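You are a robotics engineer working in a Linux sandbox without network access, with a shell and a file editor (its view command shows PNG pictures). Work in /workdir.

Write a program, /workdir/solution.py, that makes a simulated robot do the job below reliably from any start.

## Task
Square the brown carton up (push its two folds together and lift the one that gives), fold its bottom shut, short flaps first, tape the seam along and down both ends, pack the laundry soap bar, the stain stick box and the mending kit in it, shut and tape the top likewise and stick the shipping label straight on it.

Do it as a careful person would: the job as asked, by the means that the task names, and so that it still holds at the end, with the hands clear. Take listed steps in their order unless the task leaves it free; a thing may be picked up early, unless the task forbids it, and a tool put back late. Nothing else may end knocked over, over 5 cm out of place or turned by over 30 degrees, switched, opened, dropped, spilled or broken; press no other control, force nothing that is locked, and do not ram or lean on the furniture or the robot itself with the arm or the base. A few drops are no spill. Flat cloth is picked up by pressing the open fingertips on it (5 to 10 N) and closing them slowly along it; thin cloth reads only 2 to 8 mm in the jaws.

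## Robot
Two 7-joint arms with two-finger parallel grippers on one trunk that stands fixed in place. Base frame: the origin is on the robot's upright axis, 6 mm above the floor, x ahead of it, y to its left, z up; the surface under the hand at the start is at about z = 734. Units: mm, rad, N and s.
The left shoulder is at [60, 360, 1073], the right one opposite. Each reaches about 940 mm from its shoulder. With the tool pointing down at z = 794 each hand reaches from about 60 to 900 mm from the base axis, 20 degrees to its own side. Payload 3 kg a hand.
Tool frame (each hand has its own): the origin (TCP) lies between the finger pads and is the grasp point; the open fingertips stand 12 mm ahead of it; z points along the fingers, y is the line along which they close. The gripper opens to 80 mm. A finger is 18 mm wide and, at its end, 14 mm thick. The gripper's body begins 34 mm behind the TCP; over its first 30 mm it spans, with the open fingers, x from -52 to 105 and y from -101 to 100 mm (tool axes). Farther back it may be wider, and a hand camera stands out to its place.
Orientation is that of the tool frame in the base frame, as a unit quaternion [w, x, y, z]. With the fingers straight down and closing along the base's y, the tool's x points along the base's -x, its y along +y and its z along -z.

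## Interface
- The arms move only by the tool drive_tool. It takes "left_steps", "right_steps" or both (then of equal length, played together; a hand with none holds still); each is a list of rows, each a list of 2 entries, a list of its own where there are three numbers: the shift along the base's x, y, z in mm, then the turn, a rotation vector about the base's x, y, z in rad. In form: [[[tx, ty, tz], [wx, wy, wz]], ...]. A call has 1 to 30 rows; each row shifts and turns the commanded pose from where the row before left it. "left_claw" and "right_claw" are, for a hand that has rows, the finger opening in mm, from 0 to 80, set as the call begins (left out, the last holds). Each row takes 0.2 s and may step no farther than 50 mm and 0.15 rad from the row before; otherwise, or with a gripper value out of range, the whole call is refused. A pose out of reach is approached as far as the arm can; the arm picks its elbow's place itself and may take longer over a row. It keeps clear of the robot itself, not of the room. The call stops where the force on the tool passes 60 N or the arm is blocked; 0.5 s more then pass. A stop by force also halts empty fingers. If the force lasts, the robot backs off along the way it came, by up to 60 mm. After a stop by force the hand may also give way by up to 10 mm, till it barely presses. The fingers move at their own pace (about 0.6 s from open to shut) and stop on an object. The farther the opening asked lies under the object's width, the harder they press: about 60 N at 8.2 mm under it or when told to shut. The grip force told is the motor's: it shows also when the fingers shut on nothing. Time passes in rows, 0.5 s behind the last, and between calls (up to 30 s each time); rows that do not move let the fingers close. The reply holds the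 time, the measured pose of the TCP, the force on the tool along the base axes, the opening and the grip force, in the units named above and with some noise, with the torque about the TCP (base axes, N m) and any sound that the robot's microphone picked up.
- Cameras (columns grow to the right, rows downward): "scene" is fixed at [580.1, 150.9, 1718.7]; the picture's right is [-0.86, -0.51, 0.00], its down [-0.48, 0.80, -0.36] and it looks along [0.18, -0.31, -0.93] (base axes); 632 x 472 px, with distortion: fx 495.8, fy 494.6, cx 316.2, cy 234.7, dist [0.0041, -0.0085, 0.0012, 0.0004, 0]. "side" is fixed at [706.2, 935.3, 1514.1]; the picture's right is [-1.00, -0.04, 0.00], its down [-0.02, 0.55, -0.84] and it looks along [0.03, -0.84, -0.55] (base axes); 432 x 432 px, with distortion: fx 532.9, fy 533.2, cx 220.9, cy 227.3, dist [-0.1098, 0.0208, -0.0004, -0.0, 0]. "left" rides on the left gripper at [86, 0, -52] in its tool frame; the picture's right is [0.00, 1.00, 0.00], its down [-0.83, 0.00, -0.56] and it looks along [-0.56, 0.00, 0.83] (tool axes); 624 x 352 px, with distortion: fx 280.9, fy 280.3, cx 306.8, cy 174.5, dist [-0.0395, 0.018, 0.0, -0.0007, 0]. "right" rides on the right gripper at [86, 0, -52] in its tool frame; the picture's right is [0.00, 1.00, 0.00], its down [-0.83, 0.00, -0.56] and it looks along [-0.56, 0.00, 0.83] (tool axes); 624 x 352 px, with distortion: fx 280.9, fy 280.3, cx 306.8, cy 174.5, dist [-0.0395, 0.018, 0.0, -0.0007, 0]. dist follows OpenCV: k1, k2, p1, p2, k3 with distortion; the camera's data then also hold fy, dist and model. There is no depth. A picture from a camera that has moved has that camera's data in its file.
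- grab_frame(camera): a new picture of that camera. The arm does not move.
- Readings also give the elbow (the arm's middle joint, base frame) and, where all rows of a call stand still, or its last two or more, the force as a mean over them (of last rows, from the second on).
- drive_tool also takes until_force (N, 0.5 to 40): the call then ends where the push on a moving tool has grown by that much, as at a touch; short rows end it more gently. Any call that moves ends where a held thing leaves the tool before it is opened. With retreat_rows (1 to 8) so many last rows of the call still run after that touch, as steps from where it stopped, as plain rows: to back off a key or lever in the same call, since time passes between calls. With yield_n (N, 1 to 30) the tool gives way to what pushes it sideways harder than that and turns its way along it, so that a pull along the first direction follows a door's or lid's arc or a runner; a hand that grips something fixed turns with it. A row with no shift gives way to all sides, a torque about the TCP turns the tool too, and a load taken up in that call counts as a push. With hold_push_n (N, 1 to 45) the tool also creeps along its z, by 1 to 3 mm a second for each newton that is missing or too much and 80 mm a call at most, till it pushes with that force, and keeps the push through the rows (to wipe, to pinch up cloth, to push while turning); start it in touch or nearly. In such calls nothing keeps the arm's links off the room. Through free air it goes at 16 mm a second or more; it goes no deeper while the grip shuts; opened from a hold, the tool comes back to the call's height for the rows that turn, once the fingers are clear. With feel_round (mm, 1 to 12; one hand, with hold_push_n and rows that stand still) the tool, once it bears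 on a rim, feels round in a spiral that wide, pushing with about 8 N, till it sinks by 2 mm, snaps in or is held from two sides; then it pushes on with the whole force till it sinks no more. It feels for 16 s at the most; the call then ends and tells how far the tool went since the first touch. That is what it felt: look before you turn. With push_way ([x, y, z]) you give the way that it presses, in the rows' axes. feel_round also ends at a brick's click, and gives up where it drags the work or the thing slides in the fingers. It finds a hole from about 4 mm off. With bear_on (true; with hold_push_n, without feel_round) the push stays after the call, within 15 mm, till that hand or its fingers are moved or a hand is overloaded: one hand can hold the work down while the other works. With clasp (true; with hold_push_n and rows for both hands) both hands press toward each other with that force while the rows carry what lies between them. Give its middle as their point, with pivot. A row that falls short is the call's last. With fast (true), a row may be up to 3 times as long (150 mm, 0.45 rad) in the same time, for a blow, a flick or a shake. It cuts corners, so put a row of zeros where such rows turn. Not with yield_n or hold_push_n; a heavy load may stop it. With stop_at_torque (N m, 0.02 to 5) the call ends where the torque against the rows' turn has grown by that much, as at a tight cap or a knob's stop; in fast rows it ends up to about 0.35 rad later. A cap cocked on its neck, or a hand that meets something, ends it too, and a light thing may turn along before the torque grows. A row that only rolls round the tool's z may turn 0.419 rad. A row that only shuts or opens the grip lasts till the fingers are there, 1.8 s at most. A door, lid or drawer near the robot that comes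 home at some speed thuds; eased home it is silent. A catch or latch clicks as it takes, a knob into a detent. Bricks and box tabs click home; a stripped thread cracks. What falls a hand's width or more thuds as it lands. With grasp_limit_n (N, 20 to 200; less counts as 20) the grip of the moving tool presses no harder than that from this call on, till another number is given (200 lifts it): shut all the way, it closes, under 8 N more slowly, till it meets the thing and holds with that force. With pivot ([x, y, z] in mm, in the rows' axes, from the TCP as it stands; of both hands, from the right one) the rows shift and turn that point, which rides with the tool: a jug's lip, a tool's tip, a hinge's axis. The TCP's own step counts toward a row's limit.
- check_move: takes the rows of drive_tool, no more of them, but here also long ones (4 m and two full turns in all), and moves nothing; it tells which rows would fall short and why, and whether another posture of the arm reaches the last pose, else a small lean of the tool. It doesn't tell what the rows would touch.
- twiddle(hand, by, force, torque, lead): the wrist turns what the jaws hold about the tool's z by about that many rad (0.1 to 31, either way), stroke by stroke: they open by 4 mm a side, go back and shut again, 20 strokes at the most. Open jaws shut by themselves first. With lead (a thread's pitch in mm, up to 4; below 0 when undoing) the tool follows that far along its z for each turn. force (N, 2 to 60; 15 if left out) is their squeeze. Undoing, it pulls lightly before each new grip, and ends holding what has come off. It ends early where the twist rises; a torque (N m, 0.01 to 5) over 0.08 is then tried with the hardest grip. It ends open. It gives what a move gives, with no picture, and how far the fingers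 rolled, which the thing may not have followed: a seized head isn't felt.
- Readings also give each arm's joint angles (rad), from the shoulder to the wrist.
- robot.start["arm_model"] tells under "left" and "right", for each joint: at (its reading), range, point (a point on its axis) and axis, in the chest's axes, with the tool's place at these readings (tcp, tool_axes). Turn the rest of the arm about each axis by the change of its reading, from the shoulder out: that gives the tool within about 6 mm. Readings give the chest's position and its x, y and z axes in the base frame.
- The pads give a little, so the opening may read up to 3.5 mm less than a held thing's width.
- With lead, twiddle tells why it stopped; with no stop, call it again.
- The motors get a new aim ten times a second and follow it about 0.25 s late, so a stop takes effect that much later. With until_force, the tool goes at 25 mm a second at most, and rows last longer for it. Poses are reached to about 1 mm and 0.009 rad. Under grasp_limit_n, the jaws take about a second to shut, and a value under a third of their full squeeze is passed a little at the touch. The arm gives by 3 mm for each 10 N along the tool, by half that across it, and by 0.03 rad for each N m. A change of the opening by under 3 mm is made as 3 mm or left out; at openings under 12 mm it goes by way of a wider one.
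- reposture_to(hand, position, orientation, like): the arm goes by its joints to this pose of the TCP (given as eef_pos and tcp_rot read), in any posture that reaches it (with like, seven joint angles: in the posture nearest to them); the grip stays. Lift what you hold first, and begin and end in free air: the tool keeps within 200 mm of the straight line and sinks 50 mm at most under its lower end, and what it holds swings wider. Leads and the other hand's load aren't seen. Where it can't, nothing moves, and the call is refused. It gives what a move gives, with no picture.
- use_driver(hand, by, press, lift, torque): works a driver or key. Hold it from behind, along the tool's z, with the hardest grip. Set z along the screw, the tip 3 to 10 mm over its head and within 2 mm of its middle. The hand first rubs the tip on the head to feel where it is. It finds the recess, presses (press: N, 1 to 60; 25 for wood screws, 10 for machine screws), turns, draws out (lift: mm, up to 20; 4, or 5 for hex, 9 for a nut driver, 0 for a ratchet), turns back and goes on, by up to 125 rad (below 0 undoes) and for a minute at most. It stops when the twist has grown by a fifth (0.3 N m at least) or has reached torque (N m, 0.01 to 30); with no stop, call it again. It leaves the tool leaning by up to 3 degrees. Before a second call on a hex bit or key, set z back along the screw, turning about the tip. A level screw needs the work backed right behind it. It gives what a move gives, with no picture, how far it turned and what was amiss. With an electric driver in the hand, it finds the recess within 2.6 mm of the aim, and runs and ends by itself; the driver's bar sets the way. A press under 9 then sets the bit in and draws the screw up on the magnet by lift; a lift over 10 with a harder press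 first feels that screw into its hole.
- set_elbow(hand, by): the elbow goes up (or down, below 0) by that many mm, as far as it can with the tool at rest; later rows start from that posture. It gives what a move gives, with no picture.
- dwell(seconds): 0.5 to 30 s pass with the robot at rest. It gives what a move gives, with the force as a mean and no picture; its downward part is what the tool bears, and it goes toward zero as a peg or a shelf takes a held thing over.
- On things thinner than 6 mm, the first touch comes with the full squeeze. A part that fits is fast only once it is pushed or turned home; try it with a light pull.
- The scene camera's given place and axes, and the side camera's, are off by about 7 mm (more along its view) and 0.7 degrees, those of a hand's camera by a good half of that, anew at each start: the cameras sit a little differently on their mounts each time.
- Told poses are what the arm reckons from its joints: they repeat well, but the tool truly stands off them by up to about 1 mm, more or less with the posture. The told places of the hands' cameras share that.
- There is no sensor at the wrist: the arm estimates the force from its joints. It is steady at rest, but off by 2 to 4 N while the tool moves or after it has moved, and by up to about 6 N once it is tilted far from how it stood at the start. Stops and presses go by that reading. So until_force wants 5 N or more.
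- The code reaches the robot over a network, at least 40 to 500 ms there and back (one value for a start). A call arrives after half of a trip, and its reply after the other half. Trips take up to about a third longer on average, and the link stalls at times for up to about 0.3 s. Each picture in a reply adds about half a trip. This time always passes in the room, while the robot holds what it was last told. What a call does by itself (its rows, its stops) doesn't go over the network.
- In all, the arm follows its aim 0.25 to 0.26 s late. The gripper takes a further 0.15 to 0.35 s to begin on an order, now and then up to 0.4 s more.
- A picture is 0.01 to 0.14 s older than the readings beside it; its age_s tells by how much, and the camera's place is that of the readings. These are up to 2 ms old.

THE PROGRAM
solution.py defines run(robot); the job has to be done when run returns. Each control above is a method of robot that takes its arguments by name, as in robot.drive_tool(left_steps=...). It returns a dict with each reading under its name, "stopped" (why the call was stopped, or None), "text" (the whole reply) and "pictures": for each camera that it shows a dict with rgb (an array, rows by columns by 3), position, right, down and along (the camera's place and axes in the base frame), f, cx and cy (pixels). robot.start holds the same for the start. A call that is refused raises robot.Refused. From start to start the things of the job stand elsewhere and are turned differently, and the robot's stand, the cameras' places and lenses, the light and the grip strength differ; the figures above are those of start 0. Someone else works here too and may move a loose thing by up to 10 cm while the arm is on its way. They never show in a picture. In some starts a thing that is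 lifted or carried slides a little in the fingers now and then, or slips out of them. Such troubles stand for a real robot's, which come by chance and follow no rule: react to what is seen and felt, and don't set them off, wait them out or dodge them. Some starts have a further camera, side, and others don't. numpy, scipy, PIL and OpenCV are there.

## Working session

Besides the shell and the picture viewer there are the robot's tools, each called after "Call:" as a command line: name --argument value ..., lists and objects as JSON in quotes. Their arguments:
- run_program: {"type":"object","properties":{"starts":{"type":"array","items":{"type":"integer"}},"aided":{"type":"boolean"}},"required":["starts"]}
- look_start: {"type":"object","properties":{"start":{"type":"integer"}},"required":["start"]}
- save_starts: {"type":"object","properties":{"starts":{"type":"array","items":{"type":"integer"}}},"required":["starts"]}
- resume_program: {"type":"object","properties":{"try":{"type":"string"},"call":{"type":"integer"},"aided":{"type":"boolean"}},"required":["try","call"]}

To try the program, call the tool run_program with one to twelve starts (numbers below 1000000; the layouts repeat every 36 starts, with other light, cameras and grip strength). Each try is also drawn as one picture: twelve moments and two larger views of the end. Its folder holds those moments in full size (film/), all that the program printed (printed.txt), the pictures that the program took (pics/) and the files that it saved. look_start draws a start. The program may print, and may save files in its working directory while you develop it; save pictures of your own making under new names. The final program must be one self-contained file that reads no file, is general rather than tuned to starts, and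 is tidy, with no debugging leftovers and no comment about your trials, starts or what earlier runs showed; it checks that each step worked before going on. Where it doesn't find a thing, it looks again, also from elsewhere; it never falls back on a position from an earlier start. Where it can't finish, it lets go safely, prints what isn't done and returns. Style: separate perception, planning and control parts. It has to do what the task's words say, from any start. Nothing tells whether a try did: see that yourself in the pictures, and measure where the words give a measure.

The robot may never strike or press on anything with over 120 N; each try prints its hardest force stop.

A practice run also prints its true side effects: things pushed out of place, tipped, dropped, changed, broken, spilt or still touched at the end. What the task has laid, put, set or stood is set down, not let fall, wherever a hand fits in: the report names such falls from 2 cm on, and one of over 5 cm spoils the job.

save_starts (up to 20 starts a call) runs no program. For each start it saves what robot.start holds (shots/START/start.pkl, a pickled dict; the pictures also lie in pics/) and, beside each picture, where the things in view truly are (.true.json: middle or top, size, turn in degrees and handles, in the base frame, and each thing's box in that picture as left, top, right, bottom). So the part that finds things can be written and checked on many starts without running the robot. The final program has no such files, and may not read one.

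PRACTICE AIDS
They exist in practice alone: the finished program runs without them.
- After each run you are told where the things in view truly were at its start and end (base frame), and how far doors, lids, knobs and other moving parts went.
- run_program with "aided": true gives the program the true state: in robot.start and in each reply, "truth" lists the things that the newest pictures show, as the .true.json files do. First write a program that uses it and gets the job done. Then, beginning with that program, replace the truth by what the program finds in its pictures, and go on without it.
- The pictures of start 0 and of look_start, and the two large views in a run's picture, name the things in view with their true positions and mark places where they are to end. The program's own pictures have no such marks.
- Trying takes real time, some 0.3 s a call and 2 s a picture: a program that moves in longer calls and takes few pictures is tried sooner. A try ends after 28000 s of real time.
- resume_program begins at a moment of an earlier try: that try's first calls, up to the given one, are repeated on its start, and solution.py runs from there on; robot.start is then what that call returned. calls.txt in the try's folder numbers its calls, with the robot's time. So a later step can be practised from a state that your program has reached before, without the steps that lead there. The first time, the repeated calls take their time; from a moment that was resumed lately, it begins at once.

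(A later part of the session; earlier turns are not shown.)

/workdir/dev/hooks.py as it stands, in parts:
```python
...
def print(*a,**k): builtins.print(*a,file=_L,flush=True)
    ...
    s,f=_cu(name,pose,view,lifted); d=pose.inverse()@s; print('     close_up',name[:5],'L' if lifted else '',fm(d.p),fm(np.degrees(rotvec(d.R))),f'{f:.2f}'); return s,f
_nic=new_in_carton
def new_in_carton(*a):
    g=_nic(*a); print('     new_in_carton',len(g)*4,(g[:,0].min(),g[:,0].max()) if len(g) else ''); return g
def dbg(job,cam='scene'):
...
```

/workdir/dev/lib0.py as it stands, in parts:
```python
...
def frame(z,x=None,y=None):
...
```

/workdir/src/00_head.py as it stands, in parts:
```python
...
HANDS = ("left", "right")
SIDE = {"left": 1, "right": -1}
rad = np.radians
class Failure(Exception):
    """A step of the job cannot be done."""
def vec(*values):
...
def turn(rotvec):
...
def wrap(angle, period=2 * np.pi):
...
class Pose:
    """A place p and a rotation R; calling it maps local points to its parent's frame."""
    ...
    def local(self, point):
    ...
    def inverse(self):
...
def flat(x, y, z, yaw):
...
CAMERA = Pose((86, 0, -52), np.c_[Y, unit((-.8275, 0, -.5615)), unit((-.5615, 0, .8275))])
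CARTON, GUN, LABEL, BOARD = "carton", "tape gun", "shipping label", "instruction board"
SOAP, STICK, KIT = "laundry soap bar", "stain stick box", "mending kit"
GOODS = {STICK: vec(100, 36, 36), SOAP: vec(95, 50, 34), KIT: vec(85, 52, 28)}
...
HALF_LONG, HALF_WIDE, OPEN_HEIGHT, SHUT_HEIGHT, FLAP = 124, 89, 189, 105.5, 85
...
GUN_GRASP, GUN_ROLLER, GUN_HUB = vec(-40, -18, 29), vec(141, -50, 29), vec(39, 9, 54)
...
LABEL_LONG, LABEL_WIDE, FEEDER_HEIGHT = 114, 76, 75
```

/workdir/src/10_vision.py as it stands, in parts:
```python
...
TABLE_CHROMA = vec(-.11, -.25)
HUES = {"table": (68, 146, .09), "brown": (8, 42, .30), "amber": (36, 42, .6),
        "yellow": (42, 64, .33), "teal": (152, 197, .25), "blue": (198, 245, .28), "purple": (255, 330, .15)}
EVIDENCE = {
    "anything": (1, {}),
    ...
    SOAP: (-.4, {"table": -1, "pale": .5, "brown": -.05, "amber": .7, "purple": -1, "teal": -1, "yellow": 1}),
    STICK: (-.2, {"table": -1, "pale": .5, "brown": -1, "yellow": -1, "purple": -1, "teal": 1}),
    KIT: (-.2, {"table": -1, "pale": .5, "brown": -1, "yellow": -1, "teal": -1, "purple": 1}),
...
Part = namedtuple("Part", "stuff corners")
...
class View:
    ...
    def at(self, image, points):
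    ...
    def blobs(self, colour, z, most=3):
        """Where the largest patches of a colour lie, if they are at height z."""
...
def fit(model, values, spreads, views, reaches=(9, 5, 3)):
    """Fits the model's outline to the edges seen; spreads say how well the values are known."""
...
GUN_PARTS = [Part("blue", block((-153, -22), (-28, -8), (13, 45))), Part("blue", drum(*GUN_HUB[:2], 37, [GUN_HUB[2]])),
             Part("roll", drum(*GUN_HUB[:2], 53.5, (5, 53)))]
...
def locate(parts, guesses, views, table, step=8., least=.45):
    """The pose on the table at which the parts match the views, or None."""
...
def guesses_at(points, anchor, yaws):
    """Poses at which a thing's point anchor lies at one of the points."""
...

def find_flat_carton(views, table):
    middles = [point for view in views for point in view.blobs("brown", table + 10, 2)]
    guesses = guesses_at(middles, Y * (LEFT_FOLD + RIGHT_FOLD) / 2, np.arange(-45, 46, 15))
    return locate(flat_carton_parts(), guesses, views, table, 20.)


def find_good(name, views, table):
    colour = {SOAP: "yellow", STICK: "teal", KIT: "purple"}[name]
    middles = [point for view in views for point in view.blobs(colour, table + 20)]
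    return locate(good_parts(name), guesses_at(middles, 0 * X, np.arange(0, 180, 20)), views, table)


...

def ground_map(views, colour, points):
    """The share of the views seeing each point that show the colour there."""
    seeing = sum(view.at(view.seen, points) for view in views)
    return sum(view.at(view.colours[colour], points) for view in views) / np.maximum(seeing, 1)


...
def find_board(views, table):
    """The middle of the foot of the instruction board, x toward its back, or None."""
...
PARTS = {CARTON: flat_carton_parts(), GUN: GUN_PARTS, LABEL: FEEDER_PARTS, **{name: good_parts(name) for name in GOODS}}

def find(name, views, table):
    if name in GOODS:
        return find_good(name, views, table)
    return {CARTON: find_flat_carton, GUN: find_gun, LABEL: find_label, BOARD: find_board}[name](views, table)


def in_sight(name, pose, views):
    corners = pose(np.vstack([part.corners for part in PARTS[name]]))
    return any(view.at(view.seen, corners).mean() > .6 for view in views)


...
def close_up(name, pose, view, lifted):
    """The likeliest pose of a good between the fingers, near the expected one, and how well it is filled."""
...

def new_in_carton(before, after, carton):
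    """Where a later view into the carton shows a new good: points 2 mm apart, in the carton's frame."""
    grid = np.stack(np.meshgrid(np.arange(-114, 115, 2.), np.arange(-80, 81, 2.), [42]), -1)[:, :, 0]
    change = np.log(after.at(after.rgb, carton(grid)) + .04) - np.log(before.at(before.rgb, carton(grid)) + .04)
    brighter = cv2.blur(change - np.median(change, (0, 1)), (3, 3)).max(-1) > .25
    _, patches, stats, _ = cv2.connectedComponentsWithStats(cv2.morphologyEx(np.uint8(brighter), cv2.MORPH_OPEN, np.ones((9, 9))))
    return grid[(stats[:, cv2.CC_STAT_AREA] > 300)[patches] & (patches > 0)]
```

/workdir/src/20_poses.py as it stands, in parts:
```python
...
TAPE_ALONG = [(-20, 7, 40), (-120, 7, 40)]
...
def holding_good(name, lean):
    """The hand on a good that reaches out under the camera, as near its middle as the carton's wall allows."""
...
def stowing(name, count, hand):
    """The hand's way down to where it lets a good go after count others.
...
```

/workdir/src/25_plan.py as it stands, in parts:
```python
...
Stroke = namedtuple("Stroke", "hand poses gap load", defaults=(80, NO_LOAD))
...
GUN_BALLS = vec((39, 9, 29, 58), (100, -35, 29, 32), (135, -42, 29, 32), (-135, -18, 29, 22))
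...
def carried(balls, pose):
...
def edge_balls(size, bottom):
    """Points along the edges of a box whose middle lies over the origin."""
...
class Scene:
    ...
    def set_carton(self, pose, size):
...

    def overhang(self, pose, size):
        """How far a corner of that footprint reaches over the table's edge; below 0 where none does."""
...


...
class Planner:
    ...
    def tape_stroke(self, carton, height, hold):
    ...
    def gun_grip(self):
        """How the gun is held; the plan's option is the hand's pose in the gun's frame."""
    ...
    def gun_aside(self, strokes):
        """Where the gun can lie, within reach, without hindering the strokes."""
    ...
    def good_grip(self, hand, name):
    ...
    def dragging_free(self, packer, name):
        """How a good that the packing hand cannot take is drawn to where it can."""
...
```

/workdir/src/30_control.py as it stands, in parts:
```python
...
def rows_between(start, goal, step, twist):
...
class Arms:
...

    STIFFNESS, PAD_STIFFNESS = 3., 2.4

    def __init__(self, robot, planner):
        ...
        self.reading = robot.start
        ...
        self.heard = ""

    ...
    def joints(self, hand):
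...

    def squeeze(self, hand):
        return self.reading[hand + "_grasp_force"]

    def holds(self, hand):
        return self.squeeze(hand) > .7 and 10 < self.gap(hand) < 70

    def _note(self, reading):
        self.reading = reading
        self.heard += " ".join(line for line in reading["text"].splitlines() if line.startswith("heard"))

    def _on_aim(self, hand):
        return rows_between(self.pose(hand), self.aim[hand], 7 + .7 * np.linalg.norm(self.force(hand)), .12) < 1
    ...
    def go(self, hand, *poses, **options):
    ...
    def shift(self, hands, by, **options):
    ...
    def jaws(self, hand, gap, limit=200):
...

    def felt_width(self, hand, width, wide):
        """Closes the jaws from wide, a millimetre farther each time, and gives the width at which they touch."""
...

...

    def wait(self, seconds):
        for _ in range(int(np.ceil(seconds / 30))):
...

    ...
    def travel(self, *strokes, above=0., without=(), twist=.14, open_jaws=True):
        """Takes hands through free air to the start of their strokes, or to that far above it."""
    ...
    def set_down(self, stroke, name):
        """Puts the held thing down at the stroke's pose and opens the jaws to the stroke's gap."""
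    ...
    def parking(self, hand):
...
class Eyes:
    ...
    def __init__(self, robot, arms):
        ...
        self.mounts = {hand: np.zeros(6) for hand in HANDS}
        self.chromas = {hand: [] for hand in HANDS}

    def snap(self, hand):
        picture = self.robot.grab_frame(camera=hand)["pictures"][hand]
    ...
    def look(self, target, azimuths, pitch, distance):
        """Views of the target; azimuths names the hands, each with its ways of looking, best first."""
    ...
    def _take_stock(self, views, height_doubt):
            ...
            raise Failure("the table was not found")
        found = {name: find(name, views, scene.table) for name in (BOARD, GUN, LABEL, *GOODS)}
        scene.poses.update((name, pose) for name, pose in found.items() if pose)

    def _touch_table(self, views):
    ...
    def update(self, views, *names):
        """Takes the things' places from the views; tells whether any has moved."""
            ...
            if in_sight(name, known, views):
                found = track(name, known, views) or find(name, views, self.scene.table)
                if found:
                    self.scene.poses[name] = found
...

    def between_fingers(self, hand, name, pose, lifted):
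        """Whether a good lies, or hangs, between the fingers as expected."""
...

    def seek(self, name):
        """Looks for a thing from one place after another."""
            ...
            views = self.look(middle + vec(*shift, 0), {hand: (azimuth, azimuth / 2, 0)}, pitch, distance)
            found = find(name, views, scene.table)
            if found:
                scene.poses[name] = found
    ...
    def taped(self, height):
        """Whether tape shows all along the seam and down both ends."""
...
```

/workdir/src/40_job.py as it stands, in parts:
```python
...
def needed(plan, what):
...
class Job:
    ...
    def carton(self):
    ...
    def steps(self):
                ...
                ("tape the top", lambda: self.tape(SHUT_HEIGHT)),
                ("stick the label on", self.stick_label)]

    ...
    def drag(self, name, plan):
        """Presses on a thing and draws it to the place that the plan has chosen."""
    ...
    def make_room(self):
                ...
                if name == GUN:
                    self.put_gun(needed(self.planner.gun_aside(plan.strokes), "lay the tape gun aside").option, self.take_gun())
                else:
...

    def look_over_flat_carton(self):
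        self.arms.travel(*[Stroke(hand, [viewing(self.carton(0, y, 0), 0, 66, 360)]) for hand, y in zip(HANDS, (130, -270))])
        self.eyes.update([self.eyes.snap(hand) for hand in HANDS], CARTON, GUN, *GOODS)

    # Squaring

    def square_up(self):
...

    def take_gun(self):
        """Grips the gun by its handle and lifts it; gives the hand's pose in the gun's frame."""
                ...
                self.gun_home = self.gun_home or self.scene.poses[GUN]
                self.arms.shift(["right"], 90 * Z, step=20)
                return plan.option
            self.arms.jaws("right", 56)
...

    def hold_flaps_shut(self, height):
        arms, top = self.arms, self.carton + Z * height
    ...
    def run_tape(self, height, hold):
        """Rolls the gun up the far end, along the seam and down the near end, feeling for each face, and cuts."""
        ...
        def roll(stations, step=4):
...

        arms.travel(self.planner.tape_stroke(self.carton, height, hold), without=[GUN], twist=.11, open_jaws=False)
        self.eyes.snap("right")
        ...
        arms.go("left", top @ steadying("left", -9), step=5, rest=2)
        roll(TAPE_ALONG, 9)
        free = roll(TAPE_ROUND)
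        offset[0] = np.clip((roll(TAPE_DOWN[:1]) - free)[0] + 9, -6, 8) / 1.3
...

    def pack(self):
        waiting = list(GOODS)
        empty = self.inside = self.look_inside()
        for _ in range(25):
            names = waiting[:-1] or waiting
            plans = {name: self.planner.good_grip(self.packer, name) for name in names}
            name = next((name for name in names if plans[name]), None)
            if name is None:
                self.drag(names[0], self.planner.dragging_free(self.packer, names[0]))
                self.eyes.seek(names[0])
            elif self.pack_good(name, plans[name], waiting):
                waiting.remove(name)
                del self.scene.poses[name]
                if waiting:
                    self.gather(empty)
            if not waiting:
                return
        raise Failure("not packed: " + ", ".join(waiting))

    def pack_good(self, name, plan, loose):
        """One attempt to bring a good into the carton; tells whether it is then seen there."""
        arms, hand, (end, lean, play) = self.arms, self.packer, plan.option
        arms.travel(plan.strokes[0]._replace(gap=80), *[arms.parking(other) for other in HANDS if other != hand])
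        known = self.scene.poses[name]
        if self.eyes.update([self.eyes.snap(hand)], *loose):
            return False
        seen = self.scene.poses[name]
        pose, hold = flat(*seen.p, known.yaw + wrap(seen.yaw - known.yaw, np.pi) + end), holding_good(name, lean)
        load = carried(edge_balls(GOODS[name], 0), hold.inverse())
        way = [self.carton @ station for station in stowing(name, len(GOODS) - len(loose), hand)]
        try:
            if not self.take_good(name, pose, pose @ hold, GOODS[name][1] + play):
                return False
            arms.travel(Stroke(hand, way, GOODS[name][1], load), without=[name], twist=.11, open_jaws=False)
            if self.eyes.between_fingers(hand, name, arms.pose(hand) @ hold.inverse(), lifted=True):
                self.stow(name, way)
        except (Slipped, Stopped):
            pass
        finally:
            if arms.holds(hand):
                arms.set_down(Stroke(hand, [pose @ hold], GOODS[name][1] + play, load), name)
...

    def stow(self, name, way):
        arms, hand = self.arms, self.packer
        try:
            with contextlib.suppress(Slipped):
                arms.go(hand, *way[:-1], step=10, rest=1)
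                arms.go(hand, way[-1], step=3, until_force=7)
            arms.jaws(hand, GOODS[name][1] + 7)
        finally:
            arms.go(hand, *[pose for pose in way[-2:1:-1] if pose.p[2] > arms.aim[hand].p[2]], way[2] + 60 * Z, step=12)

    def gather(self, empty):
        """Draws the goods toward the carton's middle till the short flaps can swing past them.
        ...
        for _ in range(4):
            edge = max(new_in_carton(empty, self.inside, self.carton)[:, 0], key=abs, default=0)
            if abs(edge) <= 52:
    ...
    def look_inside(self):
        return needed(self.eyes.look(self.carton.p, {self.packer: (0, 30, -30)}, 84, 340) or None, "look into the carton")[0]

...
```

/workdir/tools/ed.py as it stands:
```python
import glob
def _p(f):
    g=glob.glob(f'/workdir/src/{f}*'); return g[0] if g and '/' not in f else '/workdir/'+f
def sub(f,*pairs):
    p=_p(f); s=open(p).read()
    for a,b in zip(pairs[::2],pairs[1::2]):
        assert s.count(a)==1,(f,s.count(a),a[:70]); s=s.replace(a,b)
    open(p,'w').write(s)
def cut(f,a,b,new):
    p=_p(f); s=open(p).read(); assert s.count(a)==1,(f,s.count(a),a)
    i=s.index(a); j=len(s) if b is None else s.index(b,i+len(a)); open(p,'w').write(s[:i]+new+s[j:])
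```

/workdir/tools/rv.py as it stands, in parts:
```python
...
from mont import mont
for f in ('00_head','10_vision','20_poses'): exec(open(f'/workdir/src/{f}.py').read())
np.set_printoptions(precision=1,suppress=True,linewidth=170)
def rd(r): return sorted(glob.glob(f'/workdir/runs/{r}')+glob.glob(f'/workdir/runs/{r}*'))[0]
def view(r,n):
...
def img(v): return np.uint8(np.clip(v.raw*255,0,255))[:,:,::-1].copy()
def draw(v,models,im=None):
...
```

```bash
cd /workdir && ./py - <<'E'
from ed import *
sub('10_vision','''HUES = {"table": (68, 146, .09), "brown": (8, 42, .30), "amber": (36, 42, .6),
        "yellow": (42, 64, .33), "teal": (152, 197, .25), "blue": (198, 245, .28), "purple": (255, 330, .15)}
''','''# For each colour, its range of hues and its least saturation.
HUES = {"table": (68, 146, .09), "brown": (8, 42, .30), "amber": (36, 42, .6), "yellow": (42, 64, .33),
        "green": (136, 152, .48), "teal": (152, 197, .25), "blue": (198, 245, .28), "purple": (255, 330, .15)}
''','''"purple": -1, "teal": 1}),''','''"purple": -1, "green": 1, "teal": 1}),''')
s=open('src/10_vision.py').read()
s=s[:s.index('def new_in_carton')]+'''def seen_in_carton(name, view, carton):
    """Where a view into the open carton shows that good: points 2 mm apart, in the carton's frame."""
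    grid = np.stack(np.meshgrid(np.arange(-114, 115, 2.), np.arange(-80, 81, 2.), [42]), -1)[:, :, 0]
    red, green, blue = np.moveaxis(np.log(view.at(view.rgb, carton(grid)) + .03), -1, 0)
    card = np.abs(grid[..., 0]) > 60
    tints = {SOAP: np.minimum(green - blue - np.median((green - blue)[card]), green - np.median(green[card])),
             STICK: green - red + .1, KIT: np.minimum(blue, red + .3) - green + .1}
    mask = cv2.morphologyEx(np.uint8(tints[name] > .2), cv2.MORPH_CLOSE, np.ones((7, 7)))
    _, patches, stats, _ = cv2.connectedComponentsWithStats(cv2.morphologyEx(mask, cv2.MORPH_OPEN, np.ones((5, 5))))
    return grid[(stats[:, cv2.CC_STAT_AREA] > 170)[patches] & (patches > 0)]
'''
open('src/10_vision.py','w').write(s)
E
cat > tools/inside.py <<'E'
from rv import *
import re,sys
ims=[]
for r in sorted(sum([glob.glob(f'/workdir/runs/{a}*') for a in sys.argv[1:]],[])):
    t=open(r+'/log.txt').read(); r=r.split('/')[-1]
    for n in re.findall(r'\[(\d+)\] snap<look PIC[^\n]*\n +(?:new|seen)_in_carton',t)+re.findall(r'STEP 7.*\n(?:.*\n){2,4}\[(\d+)\] snap<look',t):
        v=view(r,int(n)); C=v.poses[CARTON]; o=[]; im=img(v)
        for name,c in zip(GOODS,((0,0,255),(255,0,0),(255,255,255))):
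            g=seen_in_carton(name,v,C); T=v.T.get(name); l=T and C.local(vec(*T['centre']))
            inn=T and abs(l[0])<120 and abs(l[1])<85
            if len(g) or inn: o.append(f"{name[:5]} {len(g)} "+(f"{g[:,0].min():.0f}..{g[:,0].max():.0f}" if len(g) else '')+(f" T{l[0]-GOODS[name][1]/2:.0f}..{l[0]+GOODS[name][1]/2:.0f}" if inn else ' FALSE'))
        print(r[:3],r[9:],n,' | '.join(o))
E
./py tools/inside.py 055 058 060
```

```text
055 1 237 laund 704 -50..-6 T-53..-3
055 1 269 stain 854 0..36 T1..37 | laund 749 -50..-6 T-53..-3
055 1 336 stain 0  T1..37 | laund 337 -50..-10 T-53..-3 | mendi 1209 -22..34 T-20..32
055 1 217 
055 2 287 stain 875 -42..-8 T-48..-12
055 2 308 stain 916 -62..-28 T-62..-26 | laund 1168 -102..38 T-20..30
055 2 361 stain 912 -62..-28 T-62..-26 | laund 0  T-20..30 | mendi 1225 -22..36 T-18..34
055 2 246 
058 2 410 stain 797 -52..-18 T-52..-16 | laund 0  T-16..34 | mendi 1232 -20..34 T-20..32
058 2 311 stain 910 -62..-28 T-62..-26 | laund 874 -20..30 T-20..30
060 4 308 stain 645 -40..-8 T-42..-6
060 4 323 stain 674 -28..6 T-28..8
060 4 338 stain 769 -20..16 T-18..18
060 4 358 stain 781 -22..16 T-18..18
060 4 399 stain 669 -22..16 T-18..18 | laund 653 38..82 T31..81
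060 4 410 stain 834 -36..-2 T-33..3 | laund 589 0..46 T3..53
060 4 430 stain 873 -46..-10 T-43..-7 | laund 1225 18..96 T36..86
060 4 447 stain 848 -36..0 T-35..1 | laund 1211 4..70 T14..64
060 4 515 stain 0  T-36..-0 | laund 369 2..48 T-0..50 | mendi 932 -26..30 T-21..31
060 4 212 
060 5 311 stain 748 -40..-6 T-42..-6
060 5 332 stain 760 -42..-6 T-42..-6 | laund 538 -4..42 T-3..47
060 5 382 stain 175 -40..-24 T-42..-6 | laund 0  T-3..47 | mendi 1295 -26..30 T-21..31
060 5 187 
060 6 311 stain 857 6..40 T7..43
060 6 347 stain 861 4..40 T7..43 | laund 679 -46..2 T-47..3
060 6 581 stain 422 8..40 T7..43 | laund 207 -46..0 T-47..3 | mendi 870 -32..24 T-30..22
060 6 230 
060 7 312 
060 8 211 laund 773 -96..-20 FALSE
```

```bash
cd /workdir && cat > /tmp/a.py <<'E'
from rv import *
np.set_printoptions(precision=2)
for r,n in (('055_start1',237),('055_start2',308),('060_start4',399),('060_start4',447),('060_start5',332),('060_start6',347),('060_start8',211),('060_start7',312)):
    v=view(r,n); C=v.poses[CARTON]
    grid = np.stack(np.meshgrid(np.arange(-114, 115, 2.), np.arange(-80, 81, 2.), [42]), -1)[:, :, 0]
    R,G,B=np.moveaxis(np.log(cv2.blur(v.at(v.rgb, C(grid)),(3,3)) + .03), -1, 0)
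    f=np.stack([G-R,G-B,G],-1); f-=np.median(f,(0,1))
    def m(name,pad):
        T=v.T.get(name)
        if not T: return np.zeros(grid.shape[:2],bool)
        l=flat(*T['centre'],rad(T['yaw'])).local(C(grid)); return (np.abs(l[...,:2])<GOODS[name][:2]/2+pad).all(-1)
    s=m(SOAP,-8); c=~m(SOAP,12)&~m(STICK,10)
    print(r[2:],'card98',np.percentile(f[c],98,axis=0),'soap',*(np.percentile(f[s],[15,50],axis=0) if s.any() else ''), 'cardGR %.2f'%np.median(G-R))
E
./py /tmp/a.py
```

```text
5_start1 card98 [0.07 0.2  0.56] soap [ 0.12 -0.15  0.55] [0.14 0.28 0.79] cardGR -0.42
5_start2 card98 [0.18 0.21 0.84] soap [0.06 0.2  0.87] [0.08 0.35 1.09] cardGR -0.48
0_start4 card98 [0.1  0.18 0.58] soap [0.06 0.09 0.92] [0.13 0.25 1.16] cardGR -0.35
0_start4 card98 [0.06 0.18 0.61] soap [0.08 0.38 0.86] [0.11 0.39 1.09] cardGR -0.34
0_start5 card98 [0.15 0.29 0.56] soap [ 0.08 -0.07  0.77] [0.09 0.09 0.93] cardGR -0.43
0_start6 card98 [0.14 0.14 0.78] soap [ 0.1  -0.02  1.11] [0.13 0.2  1.25] cardGR -0.30
0_start8 card98 [0.25 0.26 0.77] soap cardGR -0.44
0_start7 card98 [0.06 0.29 0.56] soap cardGR -0.37
```

```bash
cd /workdir && ./py - <<'E'
s=open('src/10_vision.py').read()
s=s[:s.index('def seen_in_carton')]+'''def morph(image, operation, width):
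    return cv2.morphologyEx(np.float32(image), operation, cv2.getStructuringElement(cv2.MORPH_ELLIPSE, (width, width)))


def seen_in_carton(name, view, carton):
    """Where a view into the open carton shows that good: points 2 mm apart, in the carton's frame.

    The boxes differ from the card by their hue, the soap by being a bright patch no wider than itself.
    """
    grid = np.stack(np.meshgrid(np.arange(-120, 121, 2.), np.arange(-84, 85, 2.), [42]), -1)[:, :, 0]
    red, green, blue = np.moveaxis(np.log(view.at(view.rgb, carton(grid)) + .03), -1, 0)
    signs = {SOAP: np.minimum(morph(morph(red, cv2.MORPH_CLOSE, 5), cv2.MORPH_TOPHAT, 33) - .4, green - blue),
             STICK: green - red - .1, KIT: np.minimum(blue, red + .3) - green - .1}
    mask = morph(morph(signs[name] > 0, cv2.MORPH_CLOSE, 7), cv2.MORPH_OPEN, 9)
    _, patches, stats, _ = cv2.connectedComponentsWithStats(np.uint8(mask))
    areas = stats[:, cv2.CC_STAT_AREA] * (np.arange(len(stats)) > 0)
    return grid[(areas >= max(areas.max(), 300))[patches]]
'''
open('src/10_vision.py','w').write(s)
E
./py tools/inside.py 04 05 060 2>&1 | sed -E 's/stain ([0-9]+) [-0-9.]+ T[-0-9.]+/st\1/; s/mendi ([0-9]+) [-0-9.]+ T[-0-9.]+/k\1/' | awk 'NF>3' | paste - - | cut -c1-170
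```

```text
041 5 188 laund 1119 -2..46 T2..52	041 5 222 st961 | laund 1304 -44..46 T2..52
041 5 263 st774 | laund 309 -120..-10 T-13..37 | k1320	048 5 202 st830 | laund 399 -42..-18 FALSE
048 5 237 st922 | laund 1703 -48..34 T-11..39	048 5 287 st538 | laund 797 64..102 T-11..39 | k306
055 1 237 laund 1231 -50..-2 T-53..-3	055 1 269 st862 | laund 1172 -50..-4 T-53..-3
055 1 336 stain 0  T1..37 | laund 0  T-53..-3 | k1259	055 2 287 st877 | laund 1145 34..92 FALSE
055 2 308 st911 | laund 1174 -18..28 T-20..30	055 2 361 st912 | laund 853 60..92 T-20..30 | k1260
055 2 246 laund 918 38..88 FALSE	057 2 377 st900 | laund 753 60..100 T-14..36 | k1253
057 2 311 st909 | laund 1083 -18..28 T-20..30	058 2 410 st767 | laund 994 54..104 T-16..34 | k1279
058 2 311 st905 | laund 1228 -20..28 T-20..30	060 4 308 st386 | laund 536 -42..-10 FALSE
060 4 323 st679 | laund 521 -28..2 FALSE	060 4 338 st783 | laund 549 -16..14 FALSE
060 4 358 st794 | laund 533 -14..14 FALSE	060 4 399 st677 | laund 915 -16..28 T31..81
060 4 410 st856 | laund 878 0..50 T3..53	060 4 430 st817 | laund 1577 18..98 T36..86
060 4 447 st798 | laund 1811 -32..68 T14..64	060 4 515 stain 0  T-36..-0 | laund 803 68..102 T-0..50 | k960
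060 5 311 st767 | laund 452 -40..-10 FALSE	060 5 332 st764 | laund 1092 -20..42 T-3..47
060 5 382 stain 0  T-42..-6 | laund 0  T-3..47 | k1341	060 6 311 st888 | laund 610 10..40 FALSE
060 6 347 st890 | laund 1028 -44..2 T-47..3	060 6 581 stain 0  T7..43 | laund 0  T-47..3 | k890
```

```bash
cd /workdir && ./py - <<'E'
s=open('src/10_vision.py').read()
s=s[:s.index('def seen_in_carton')]+'''def patches(mask, grid):
    """The grid's points in each solid patch of the mask, the largest patch first."""
    count, labels = cv2.connectedComponents(np.uint8(morph(morph(mask, cv2.MORPH_CLOSE, 7), cv2.MORPH_OPEN, 9)))
    return sorted((grid[labels == label] for label in range(1, count)), key=len, reverse=True)


def seen_in_carton(name, view, carton):
    """Where a view into the open carton shows that good: points 2 mm apart, in the carton's frame.

    The boxes differ from the card by their hue, the soap by being a bright patch of its own shape.
    """
    def shaped_like_soap(points):
        short, long = sorted(cv2.minAreaRect(np.float32(points[:, :2]))[1])
        return 26 < short < 60 and 80 < long < 110 and 4 * len(points) > .85 * short * long

    grid = np.stack(np.meshgrid(np.arange(-120, 121, 2.), np.arange(-90, 91, 2.), [42]), -1)[:, :, 0]
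    red, green, blue = np.moveaxis(np.log(view.at(view.rgb, carton(grid)) + .03), -1, 0)
    masks = {STICK: green > red + .1, KIT: np.minimum(blue, red + .3) > green + .1}
    if name == SOAP:
        warm = morph(masks[STICK] | masks[KIT], cv2.MORPH_CLOSE, 15) == 0
        found = [patch for level in np.median(red) + np.arange(.2, 1.5, .1)
                 for patch in patches(warm & (red > level), grid) if shaped_like_soap(patch)]
    else:
        found = [patch for patch in patches(masks[name], grid) if len(patch) > 250]
    return found[0] if found else grid[0, :0]
'''
open('src/10_vision.py','w').write(s)
E
./py tools/inside.py 04 05 060 2>&1 | sed -E 's/stain ([0-9]+) [-0-9.]+ T[-0-9.]+/st\1/; s/mendi ([0-9]+) [-0-9.]+ T[-0-9.]+/k\1/' | awk 'NF>3' | paste - - | cut -c1-170
```

```text
041 5 188 laund 963 2..48 T2..52	041 5 222 st1045 | laund 0  T2..52
041 5 263 st857 | laund 0  T-13..37 | k1320	048 5 202 st804
048 5 237 st925 | laund 1029 -10..36 T-11..39	048 5 287 st533 | laund 917 58..102 T-11..39 | k306
055 1 237 laund 1109 -50..-2 T-53..-3	055 1 269 st837 | laund 1093 -50..-4 T-53..-3
055 1 336 stain 0  T1..37 | laund 0  T-53..-3 | k1314	055 1 217 laund 686 -98..-62 FALSE
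055 2 287 st855	055 2 308 st874 | laund 1070 -18..28 T-20..30
055 2 361 st875 | laund 0  T-20..30 | k1321	055 2 246 laund 1301 34..94 FALSE
057 2 377 st866 | laund 0  T-14..36 | k1314	057 2 311 st872 | laund 1052 -18..28 T-20..30
058 2 410 st740 | laund 0  T-16..34 | k1339	058 2 311 st873 | laund 1048 -18..30 T-20..30
060 4 308 st386	060 4 323 st659
060 4 338 st762	060 4 358 st773
060 4 399 st659 | laund 826 32..82 T31..81	060 4 410 st830 | laund 854 0..50 T3..53
060 4 430 st817 | laund 1115 18..96 T36..86	060 4 447 st798 | laund 1147 4..68 T14..64
060 4 515 stain 0  T-36..-0 | laund 864 -106..-62 T-0..50 | k1024	060 5 311 st742
060 5 332 st743 | laund 1107 -4..44 T-3..47	060 5 382 stain 0  T-42..-6 | laund 690 -104..-66 T-3..47 | k1311
060 6 311 st926	060 6 347 st933 | laund 1099 -44..2 T-47..3
060 6 581 stain 0  T7..43 | laund 919 -106..-60 T-47..3 | k967	
```

```bash
cd /workdir && cp src/10_vision.py /tmp/v.py && ./py - <<'E'
from ed import *
sub('10_vision','''    else:
        found = [patch for patch in patches(masks[name]''','''        if found: print('{',*[f"{p[:,0].mean():.0f}" for p in found],'}',end=' ')
    else:
        found = [patch for patch in patches(masks[name]''','np.arange(.2, 1.5, .1)','np.arange(.2, 1.5, .05)')
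E
./py tools/inside.py 04 05 060 2>&1 | sed -E 's/stain [0-9]+ [-0-9.]* T[-0-9.]+//; s/mendi ([0-9]+) [-0-9.]+ T[-0-9.]+/K/' | grep laund | cut -c1-130; cp /tmp/v.py src/10_vision.py
```

```text
{ 23 23 23 23 } 041 5 188 laund 994 0..48 T2..52
041 5 222  | laund 0  T2..52
041 5 263  | laund 0  T-13..37 | K
{ 12 12 79 12 12 12 11 12 } 048 5 237  | laund 1045 -10..36 T-11..39
{ 81 82 } 048 5 287  | laund 917 58..102 T-11..39 | K
{ -26 -27 -27 -28 -28 -28 -29 -29 -29 -30 } 055 1 237 laund 1109 -50..-2 T-53..-3
{ -27 -27 -28 -28 -28 -29 -29 -29 -29 -29 } 055 1 269  | laund 1093 -50..-4 T-53..-3
055 1 336  | laund 0  T-53..-3 | K
{ -80 } 055 1 217 laund 686 -98..-62 FALSE
{ 64 } 055 2 287  | laund 1268 36..94 FALSE
{ 5 5 5 6 73 6 6 5 5 } 055 2 308  | laund 1070 -18..28 T-20..30
055 2 361  | laund 0  T-20..30 | K
{ 64 64 64 64 } 055 2 246 laund 1431 34..94 FALSE
057 2 377  | laund 0  T-14..36 | K
{ 5 5 5 5 6 5 5 5 } 057 2 311  | laund 1052 -18..28 T-20..30
058 2 410  | laund 0  T-16..34 | K
{ 5 5 5 5 6 5 5 5 } 058 2 311  | laund 1048 -18..30 T-20..30
{ 57 57 56 56 56 56 56 56 57 } 060 4 399  | laund 826 32..82 T31..81
{ 25 86 25 86 25 25 25 25 25 25 25 25 25 25 26 } 060 4 410  | laund 861 0..50 T3..53
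{ 57 57 57 57 56 56 55 } 060 4 430  | laund 1142 18..96 T36..86
{ 36 36 36 36 35 35 35 } 060 4 447  | laund 1147 4..68 T14..64
{ -85 } 060 4 515  | laund 864 -106..-62 T-0..50 | K
{ 19 19 19 20 20 20 20 20 20 20 19 } 060 5 332  | laund 1107 -4..44 T-3..47
{ -85 } 060 5 382  | laund 690 -104..-66 T-3..47 | K
{ -21 -22 -22 -84 -22 -85 -22 -22 -22 -23 -23 -23 -23 -25 -27 -29 } 060 6 347  | laund 1099 -44..2 T-47..3
{ -84 } 060 6 581  | laund 919 -106..-60 T-47..3 | K
```

```bash
cd /workdir && ./py - <<'E'
from ed import *
sub('10_vision','''        found = [patch for level in np.median(red) + np.arange(.2, 1.5, .1)
                 for patch in patches(warm & (red > level), grid) if shaped_like_soap(patch)]
    else:
        found = [patch for patch in patches(masks[name], grid) if len(patch) > 250]
    return found[0] if found else grid[0, :0]
''','''        found = [patch for level in np.median(red) + np.arange(.2, 1.5, .05)
                 for patch in patches(warm & (red > level), grid) if shaped_like_soap(patch)]
        found = [patch for patch in found if sum(np.linalg.norm(other.mean(0) - patch.mean(0)) < 8 for other in found) > 4]
    else:
        found = [patch for patch in patches(masks[name], grid) if len(patch) > 250]
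    return found[0] if found else grid[0, :0]
''','the soap by being a bright patch of its own shape.','the soap by being a sharply bright patch of its own shape.',
'''def find_flat_carton(views, table):
    middles = [point for view in views for point in view.blobs("brown", table + 10, 2)]
''','''def find_flat_carton(views, table):
    middles = [point for view in views for point in view.blobs("brown", table + 10, 2)]
''')
cut('10_vision','def find_good(','def ground_map','''# How a thing is looked for: its colours with their heights, the point of it that shows them, and its possible turns.
CLUES = {SOAP: ({"yellow": 20}, 0 * X, range(0, 180, 20)),
         STICK: ({"teal": 20}, 0 * X, range(0, 180, 20)),
         KIT: ({"purple": 20}, 0 * X, range(0, 180, 20)),
         GUN: ({"blue": GUN_HUB[2]}, GUN_HUB, range(-180, 180, 6)),
         LABEL: ({"white": FEEDER_HEIGHT, "dark": 45}, 0 * X, range(-60, 61, 15))}


def find(name, views, table, possible):
    """The pose of a thing lying on the table at a possible place, or None."""
    if name == CARTON:
        return find_flat_carton(views, table)
    colours, anchor, yaws = CLUES[name]
    points = [point for view in views for colour, height in colours.items()
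              for point in [point for point in view.blobs(colour, table + height, 10) if possible(point)][:3]]
    return locate(PARTS[name], guesses_at(points, anchor, yaws), views, table, least=.35 if name == GUN else .45)


''')
s=open('src/10_vision.py').read()
i=s.rindex('def find(name, views, table):'); j=s.index('def in_sight')
open('src/10_vision.py','w').write(s[:i]+s[j:])
sub('25_plan','''    def overhang(self, pose, size):''','''    def in_the_open(self, point):
        """Whether a point lies over the table, and not at or behind the board."""
        x, y, _ = self.poses[BOARD].local(point) if BOARD in self.poses else -X
        return self.overhang(Pose(point), (0, 0)) < 40 and (x < 0 or abs(y) > 300)

    def overhang(self, pose, size):''')
sub('30_control','''        found = {name: find(name, views, scene.table) for name in (BOARD, GUN, LABEL, *GOODS)}
        scene.poses.update((name, pose) for name, pose in found.items() if pose)
''','''        for name in (BOARD, GUN, LABEL, *GOODS):
            found = find_board(views, scene.table) if name == BOARD else find(name, views, scene.table, scene.in_the_open)
            if found:
                scene.poses[name] = found
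''','''find(name, views, self.scene.table)
''','''find(name, views, self.scene.table, self.scene.in_the_open)
''','''            found = find(name, views, scene.table)
''','''            found = find(name, views, scene.table, scene.in_the_open)
''','''    STIFFNESS, PAD_STIFFNESS = 3., 2.4
''','''    STIFFNESS = 3.
''','''    def squeeze(self, hand):
        return self.reading[hand + "_grasp_force"]

    def holds(self, hand):
        return self.squeeze(hand) > .7 and 10 < self.gap(hand) < 70
''','''    def squeeze(self, hand):
        """The grip's force; a small one is read several times, as it is hardly above the noise."""
        forces = [self.reading[hand + "_grasp_force"]]
        while np.mean(forces) < 3 and len(forces) < 7:
            self.wait(.5)
            forces.append(self.reading[hand + "_grasp_force"])
        return np.mean(forces)

    def holds(self, hand):
        return 10 < self.gap(hand) < 70 and self.squeeze(hand) > .45
''')
cut('30_control','    def felt_width','    def wait(','''    def _exact_gap(self, hand):
        """Short moves of the jaws are whole millimetres, so how they are rounded tells the gap finely."""
        gap = self.gap(hand)
        for move, doubt in ((5, .18), (-5, .09), (5, .045), (-5, .02)):
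            self.jaws(hand, gap + move - .5)
            moved = round(self.gap(hand) - gap)
            gap += moved + (-doubt if moved == move else doubt)
        return gap

    def open_in_step(self, hand, wide):
        """Long moves of the jaws end anywhere: repeats them till the gap lies just over a whole millimetre."""
        for _ in range(40):
            if abs(wrap(self.gap(hand) - .22, 1)) < .28 and abs(wrap(self._exact_gap(hand) - .22, 1)) < .095:
                return
            for opening in (76, 14, wide):
                self.jaws(hand, opening)

    def grip_lightly(self, hand, width):
        """Centres a box between the jaws and closes them by less than the millimetre that brings the full squeeze."""
        for play in (2.6, 1.6, .6, .6):
            self.jaws(hand, width + play)
            askew = play == 1.6 and self.squeeze(hand) > 1
            self.jaws(hand, width + 7)
            if askew:
                return
        self.jaws(hand, width + wrap(self._exact_gap(hand) - .56, 1))

    def raise_elbow(self, hand):
        """Brings an elbow that has swung aside back up, where it leaves the wrist its range."""
        if abs(self.joints(hand)[2]) > .9:
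            with contextlib.suppress(self.robot.Refused):
                self._note(self.robot.set_elbow(hand=hand, by=200))

''')
cut('40_job','    def look_over_flat_carton','    # Squaring','''    def look_over_flat_carton(self):
        views = [view for hand, y in zip(HANDS, (130, -270))
                 for view in self.eyes.look(self.carton(0, y, 0), {hand: (0, -25 * SIDE[hand])}, 66, 360)]
        self.eyes.update(views, CARTON, GUN, *GOODS)

''')
cut('40_job','    def take_gun','    def hold_flaps_shut','''    def grip_gun(self):
        """Grips the gun by its handle; gives the hand's pose in the gun's frame."""
        for _ in range(5):
            plan = needed(self.planner.gun_grip(), "take the tape gun")
            self.arms.travel(plan.strokes[0])
            if self.eyes.update([self.eyes.snap("right")], GUN):
                self.gun_home = None
                continue
            grip = self.scene.poses[GUN] @ plan.option
            self.arms.go("right", grip + 45 * Z, grip, step=12)
            self.arms.jaws("right", 0)
            if 16 < self.arms.gap("right") < 28:
                self.eyes.snap("right")
                self.gun_home = self.gun_home or self.scene.poses[GUN]
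                return plan.option
            self.arms.jaws("right", 56)
            self.arms.shift(["right"], 90 * Z, step=20)
        raise Failure("the tape gun could not be gripped")

    def put_gun(self, place, hold):
        """Lays the gun down; tells whether it was in the fingers till then."""
        with contextlib.suppress(Slipped):
            if self.arms.holds("right"):
                self.arms.set_down(Stroke("right", [place @ hold], 56, carried(GUN_BALLS, hold.inverse())), GUN)
                self.scene.poses[GUN] = place
                return True
        return False

    def move_gun(self, place):
        hold = self.grip_gun()
        with contextlib.suppress(Slipped):
            self.arms.shift(["right"], 90 * Z, step=20)
        if not self.put_gun(place, hold):
            self.eyes.seek(GUN)

    def tape(self, height):
        for _ in range(4):
            self.hold_flaps_shut(height)
            try:
                hold = self.grip_gun()
                with contextlib.suppress(Failure):
                    self.run_tape(height, hold)
                laid = self.put_gun(self.scene.poses[GUN] if height == OPEN_HEIGHT else self.gun_home, hold)
            finally:
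                self.arms.shift(["left"], 90 * Z, step=15)
                self.scene.set_carton(self.carton, (2 * HALF_LONG, 2 * HALF_WIDE, height + 60))
            if not laid:
                self.eyes.seek(GUN)
            if self.eyes.taped(height):
                return
        raise Failure("the tape does not cover the seam and both ends")

    def return_gun(self):
        for _ in range(4):
            if rows_between(self.scene.poses[GUN], self.gun_home, 20, .2) < 1:
                return
            self.move_gun(self.gun_home)
        raise Failure("the tape gun is not back in its place")

''')
sub('40_job','''self.put_gun(needed(self.planner.gun_aside(plan.strokes), "lay the tape gun aside").option, self.take_gun())''',
'''self.move_gun(needed(self.planner.gun_aside(plan.strokes), "lay the tape gun aside").option)''',
'''                ("stick the label on", self.stick_label)]''','''                ("stick the label on", self.stick_label),
                ("put the tape gun back", self.return_gun)]''',
'''        arms.travel(self.planner.tape_stroke(''','''        arms.shift(["right"], 90 * Z, step=20)
        arms.travel(self.planner.tape_stroke(''',
'''        roll(TAPE_ALONG, 9)
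''','''        arms.raise_elbow("right")
        roll(TAPE_ALONG, 9)
''')
cut('40_job','    def pack(self)','    def stow(','''    def pack(self):
        waiting = list(GOODS)
        for _ in range(25):
            names = waiting[:-1] or waiting
            plans = {name: self.planner.good_grip(self.packer, name) for name in names}
            name = next((name for name in names if plans[name]), None)
            if name is None:
                self.drag(names[0], self.planner.dragging_free(self.packer, names[0]))
                self.eyes.seek(names[0])
            elif self.pack_good(name, plans[name], waiting):
                waiting.remove(name)
                del self.scene.poses[name]
                if waiting:
                    self.gather([name for name in GOODS if name not in waiting])
            if not waiting:
                return
        raise Failure("not packed: " + ", ".join(waiting))

    def pack_good(self, name, plan, loose):
        """One attempt to bring a good into the carton; tells whether it then lies there."""
        arms, hand, (end, lean, play) = self.arms, self.packer, plan.option
        arms.travel(plan.strokes[0]._replace(gap=80), *[arms.parking(other) for other in HANDS if other != hand])
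        known = self.scene.poses[name]
        if self.eyes.update([self.eyes.snap(hand)], *loose):
            return False
        seen = self.scene.poses[name]
        pose, hold = flat(*seen.p, known.yaw + wrap(seen.yaw - known.yaw, np.pi) + end), holding_good(name, lean)
        load = carried(edge_balls(GOODS[name], 0), hold.inverse())
        way = [self.carton @ station for station in stowing(name, len(GOODS) - len(loose), hand)]
        stowed = False
        try:
            if not self.take_good(name, pose, pose @ hold, GOODS[name][1] + play):
                return False
            arms.travel(Stroke(hand, way, GOODS[name][1], load), without=[name], twist=.11, open_jaws=False)
            if self.eyes.hangs_well(hand, name, arms.pose(hand) @ hold.inverse()):
                stowed = self.stow(name, way)
        except (Slipped, Stopped):
            pass
        finally:
            with contextlib.suppress(Slipped):
                if arms.holds(hand):
                    arms.set_down(Stroke(hand, [pose @ hold], GOODS[name][1] + play, load), name)
        self.look_inside()
        if len(seen_in_carton(name, self.inside, self.carton)) or (stowed and name == SOAP):
            return True
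        self.eyes.seek(name)
        return False

    def take_good(self, name, pose, grip, wide):
        """Grips a good, the boxes as lightly as the jaws allow, and lifts it; tells whether it is held."""
        arms, hand, width = self.arms, self.packer, GOODS[name][1]
        for kept in (.75, .75, 0):
            arms.go(hand, grip + 65 * Z, step=20, jaws={hand: wide})
            if name != SOAP:
                arms.open_in_step(hand, wide)
            arms.go(hand, grip + 24 * Z, step=20, rest=2, jaws={hand: wide})
            if arms.go(hand, grip, step=4, until_force=7) or not self.eyes.lies_between_fingers(hand, name, pose):
                break
            if name == SOAP:
                arms.jaws(hand, width - 2.5)
            else:
                arms.grip_lightly(hand, width)
            least = max(kept * arms.squeeze(hand), .6)
            arms.go(hand, grip + 12 * Z, step=3, rest=5)
            if arms.squeeze(hand) >= least:
                arms.go(hand, grip + 45 * Z, step=10)
                return True
            arms.go(hand, grip + Z, step=4)
            arms.jaws(hand, wide)
        arms.go(hand, grip + 45 * Z, step=10)
        return False

''')
sub('40_job','''    def stow(self, name, way):
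        arms, hand = self.arms, self.packer
''','''    def stow(self, name, way):
        """Lets a good go in the carton; tells whether it was held all the way."""
        arms, hand = self.arms, self.packer
''','''            arms.jaws(hand, GOODS[name][1] + 7)
''','''            held = arms.holds(hand)
            arms.jaws(hand, GOODS[name][1] + 7)
            return held
''','def gather(self, empty):','def gather(self, packed):',
'''edge = max(new_in_carton(empty, self.inside, self.carton)[:, 0], key=abs, default=0)''',
'''edge = max((x for name in packed for x, _, _ in seen_in_carton(name, self.inside, self.carton)), key=abs, default=0)''',
'''            self.inside = self.look_inside()
''','''            self.look_inside()
''','''        return needed(self.eyes.look(self.carton.p''','''        self.inside = needed(self.eyes.look(self.carton.p''')
cut('30_control','    def between_fingers','    def seek','''    def lies_between_fingers(self, hand, name, pose):
        """Whether a good still lies at that pose; a doubt that the view from above has since refuted is not raised again."""
        seen, fill = close_up(name, pose, self.snap(hand), lifted=False)
        if (fill > .3 and rows_between(seen, pose, 8, .1) < 1) or rows_between(self.doubted, pose, 3, .03) < 1:
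            return True
        self.doubted = pose
        return False

    def hangs_well(self, hand, name, pose):
        seen, fill = close_up(name, pose, self.snap(hand), lifted=True)
        return fill < .5 or rows_between(seen, pose, 22, .5) < 1

''')
sub('30_control','''        self.chromas = {hand: [] for hand in HANDS}
''','''        self.chromas = {hand: [] for hand in HANDS}
        self.doubted = Pose(0 * X)
''')
s=open('dev/hooks.py').read()
s=s.replace('_nic=new_in_carton\ndef new_in_carton(*a):','_nic=seen_in_carton\ndef seen_in_carton(*a):').replace("print('     new_in_carton',len(g)*4","print('     seen_in_carton',a[0][:5],len(g)")
open('dev/hooks.py','w').write(s)
E
./build; grep -n "^PARTS\|^CLUES" src/*.py; sed -n '/^def held_label/,/^def calibrate/p' src/10_vision.py; sed -n '/^GUN_/,/^FEEDER_PARTS/p' src/10_vision.py; grep -n "GUN_" src/00_head.py; cat dev/trace.txt
```

```text
src/10_vision.py:296:CLUES = {SOAP: ({"yellow": 20}, 0 * X, range(0, 180, 20)),
src/10_vision.py:354:PARTS = {CARTON: flat_carton_parts(), GUN: GUN_PARTS, LABEL: FEEDER_PARTS, **{name: good_parts(name) for name in GOODS}}
def held_label(root, views):
    """How a held label is shifted and turned from root, where its drooping body should begin; None if unseen."""
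    def model(values):
        body = root @ flat(values[0], values[1], 0, values[2]) @ Pose(0 * X, turn(Y * values[3]))
        return [Part("label", body(block((0, LABEL_WIDE), (-LABEL_WIDE / 2, LABEL_WIDE / 2), [0])))]

    found = fit(model, (0, 0, 0, .25), vec(3, 3, .1, .1), views, (14, 9, 5, 3))
    return flat(*found.values[:2], 0, found.values[2]) if filled(model(found.values), views) > 0 else None


def laid_label(views, carton):
    """The label's pose on the shut carton, or None."""
    guesses = [(*carton(x, y, 0)[:2], carton.yaw) for x in (-30, 0, 30) for y in (-44, 0, 44)]
    return locate([LABEL_PART], guesses, views, carton.p[2] + SHUT_HEIGHT, least=.4)


def calibrate(views, mounts, carton, table, height_doubt):
GUN_PARTS = [Part("blue", block((-153, -22), (-28, -8), (13, 45))), Part("blue", drum(*GUN_HUB[:2], 37, [GUN_HUB[2]])),
             Part("roll", drum(*GUN_HUB[:2], 53.5, (5, 53)))]
LABEL_PART = Part("label", block((-LABEL_LONG / 2, LABEL_LONG / 2), (-LABEL_WIDE / 2, LABEL_WIDE / 2), [0]))
FEEDER_PARTS = [Part("label", LABEL_PART.corners + Z * FEEDER_HEIGHT),
114:GUN_GRASP, GUN_ROLLER, GUN_HUB = vec(-40, -18, 29), vec(141, -50, 29), vec(39, 9, 54)
find track calibrate fit_tube fit_standing making_room standing_up flipping taping_place packing_place good_grip labelling _touch_table
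short_flap_angle


tape_cover smoothing

held_label laid_label steadying_beside
```

```bash
cd /workdir && cat > /tmp/a.py <<'E'
from rv import *
import re
def held_gun(pose, view):
    def moved(values):
        return pose @ Pose(GUN_GRASP + (values[0], 0, values[1]), turn(Y * values[2])) @ Pose(-GUN_GRASP)
    found = fit(lambda values: [Part(part.stuff, moved(values)(part.corners)) for part in GUN_PARTS], (0, 0, 0), vec(5, 5, .1), [view], (20, 14, 9, 5, 3))
    return moved(found.values),found
ims=[]
for r in sorted(glob.glob('/workdir/runs/055*')+glob.glob('/workdir/runs/060*')):
    t=open(r+'/log.txt').read(); r=r.split('/')[-1]; o=[]
    for n,w in re.findall(r'\[(\d+)\] snap<(take_gun|run_tape)',t):
        v=view(r,int(n)); d=pickle.load(open(f'{rd(r)}/v{int(n):03d}.pkl','rb'))
        if d['gap']>30: continue
        tool=v.told@CAMERA.inverse()
        if w=='take_gun': hold=v.poses[GUN].inverse()@tool
        P=tool@hold.inverse(); Q,f=held_gun(P,v)
        o.append(f"{w[0]} {f.values[0]:.1f},{f.values[1]:.1f},{np.degrees(f.values[2]):.1f} r{P.local(Q(GUN_ROLLER))[2]-29:.1f} s{f.support:.1f}")
        if len(ims)<2: ims.append(draw(v,[at(GUN_PARTS,Q)]))
    print(r[2:],' | '.join(o))
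cv2.imwrite('/tmp/m.png',np.hstack(ims))
E
./py /tmp/a.py
```

```text
5_start0 t 0.0,-0.9,-1.5 r3.8 s0.4 | r -0.2,-2.8,3.3 r-13.2 s0.5 | t 0.0,1.1,0.4 r-0.3 s0.5 | r -0.1,-2.3,2.4 r-10.0 s0.5 | t 0.0,-1.5,-1.3 r2.4 s0.5 | r -0.1,-1.7,3.1 r-11.5 s0.5
5_start1 t 0.0,0.7,0.1 r0.3 s0.5 | t 0.0,0.1,0.5 r-1.4 s0.5 | r 0.0,-1.0,1.1 r-4.5 s0.5 | t 0.1,-0.5,0.4 r-1.7 s0.5 | r 0.1,-2.3,1.5 r-7.1 s0.5
5_start2 t 0.1,2.1,-1.6 r7.2 s0.5 | r -0.0,0.8,-0.5 r2.4 s0.4
5_start3 t 1.9,-0.1,0.2 r-0.6 s0.2 | r 1.9,1.9,-0.0 r2.0 s0.4
0_start0 t 0.0,1.4,-0.2 r1.9 s0.5
0_start3 t 2.5,1.2,0.3 r0.2 s0.4 | r 2.4,1.9,-0.3 r2.8 s0.5
0_start4 t 0.0,2.2,0.1 r1.8 s0.4 | r 0.0,1.8,0.0 r1.7 s0.4 | t 0.1,6.9,2.1 r0.3 s0.3 | r 0.2,6.1,2.5 r-1.8 s0.3
0_start5 t -4.6,-10.9,-6.3 r8.8 s0.5 | r 0.1,6.1,1.2 r2.2 s0.5 | t 0.0,4.5,0.2 r3.9 s0.4 | r 0.0,3.7,0.6 r1.9 s0.4
0_start6 t 0.0,-3.5,-0.3 r-2.5 s0.4 | r 0.0,-3.9,-0.3 r-3.0 s0.5 | t 0.2,-0.4,-0.4 r1.0 s0.8 | r 0.1,-1.7,0.4 r-3.1 s0.9
0_start7 t 0.1,-4.0,-1.1 r-0.5 s0.5 | r 0.1,3.3,1.0 r0.2 s0.1 | t -0.0,-2.8,-0.0 r-2.8 s0.5 | r 0.1,2.2,1.1 r-1.1 s0.1 | t -0.0,-1.3,-1.1 r2.0 s0.4 | r -0.1,-3.7,1.1 r-7.0 s0.4
0_start8 t -0.0,-1.2,-0.6 r0.9 s0.5 | r 0.0,0.3,0.5 r-1.4 s0.5
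0_start9 
```

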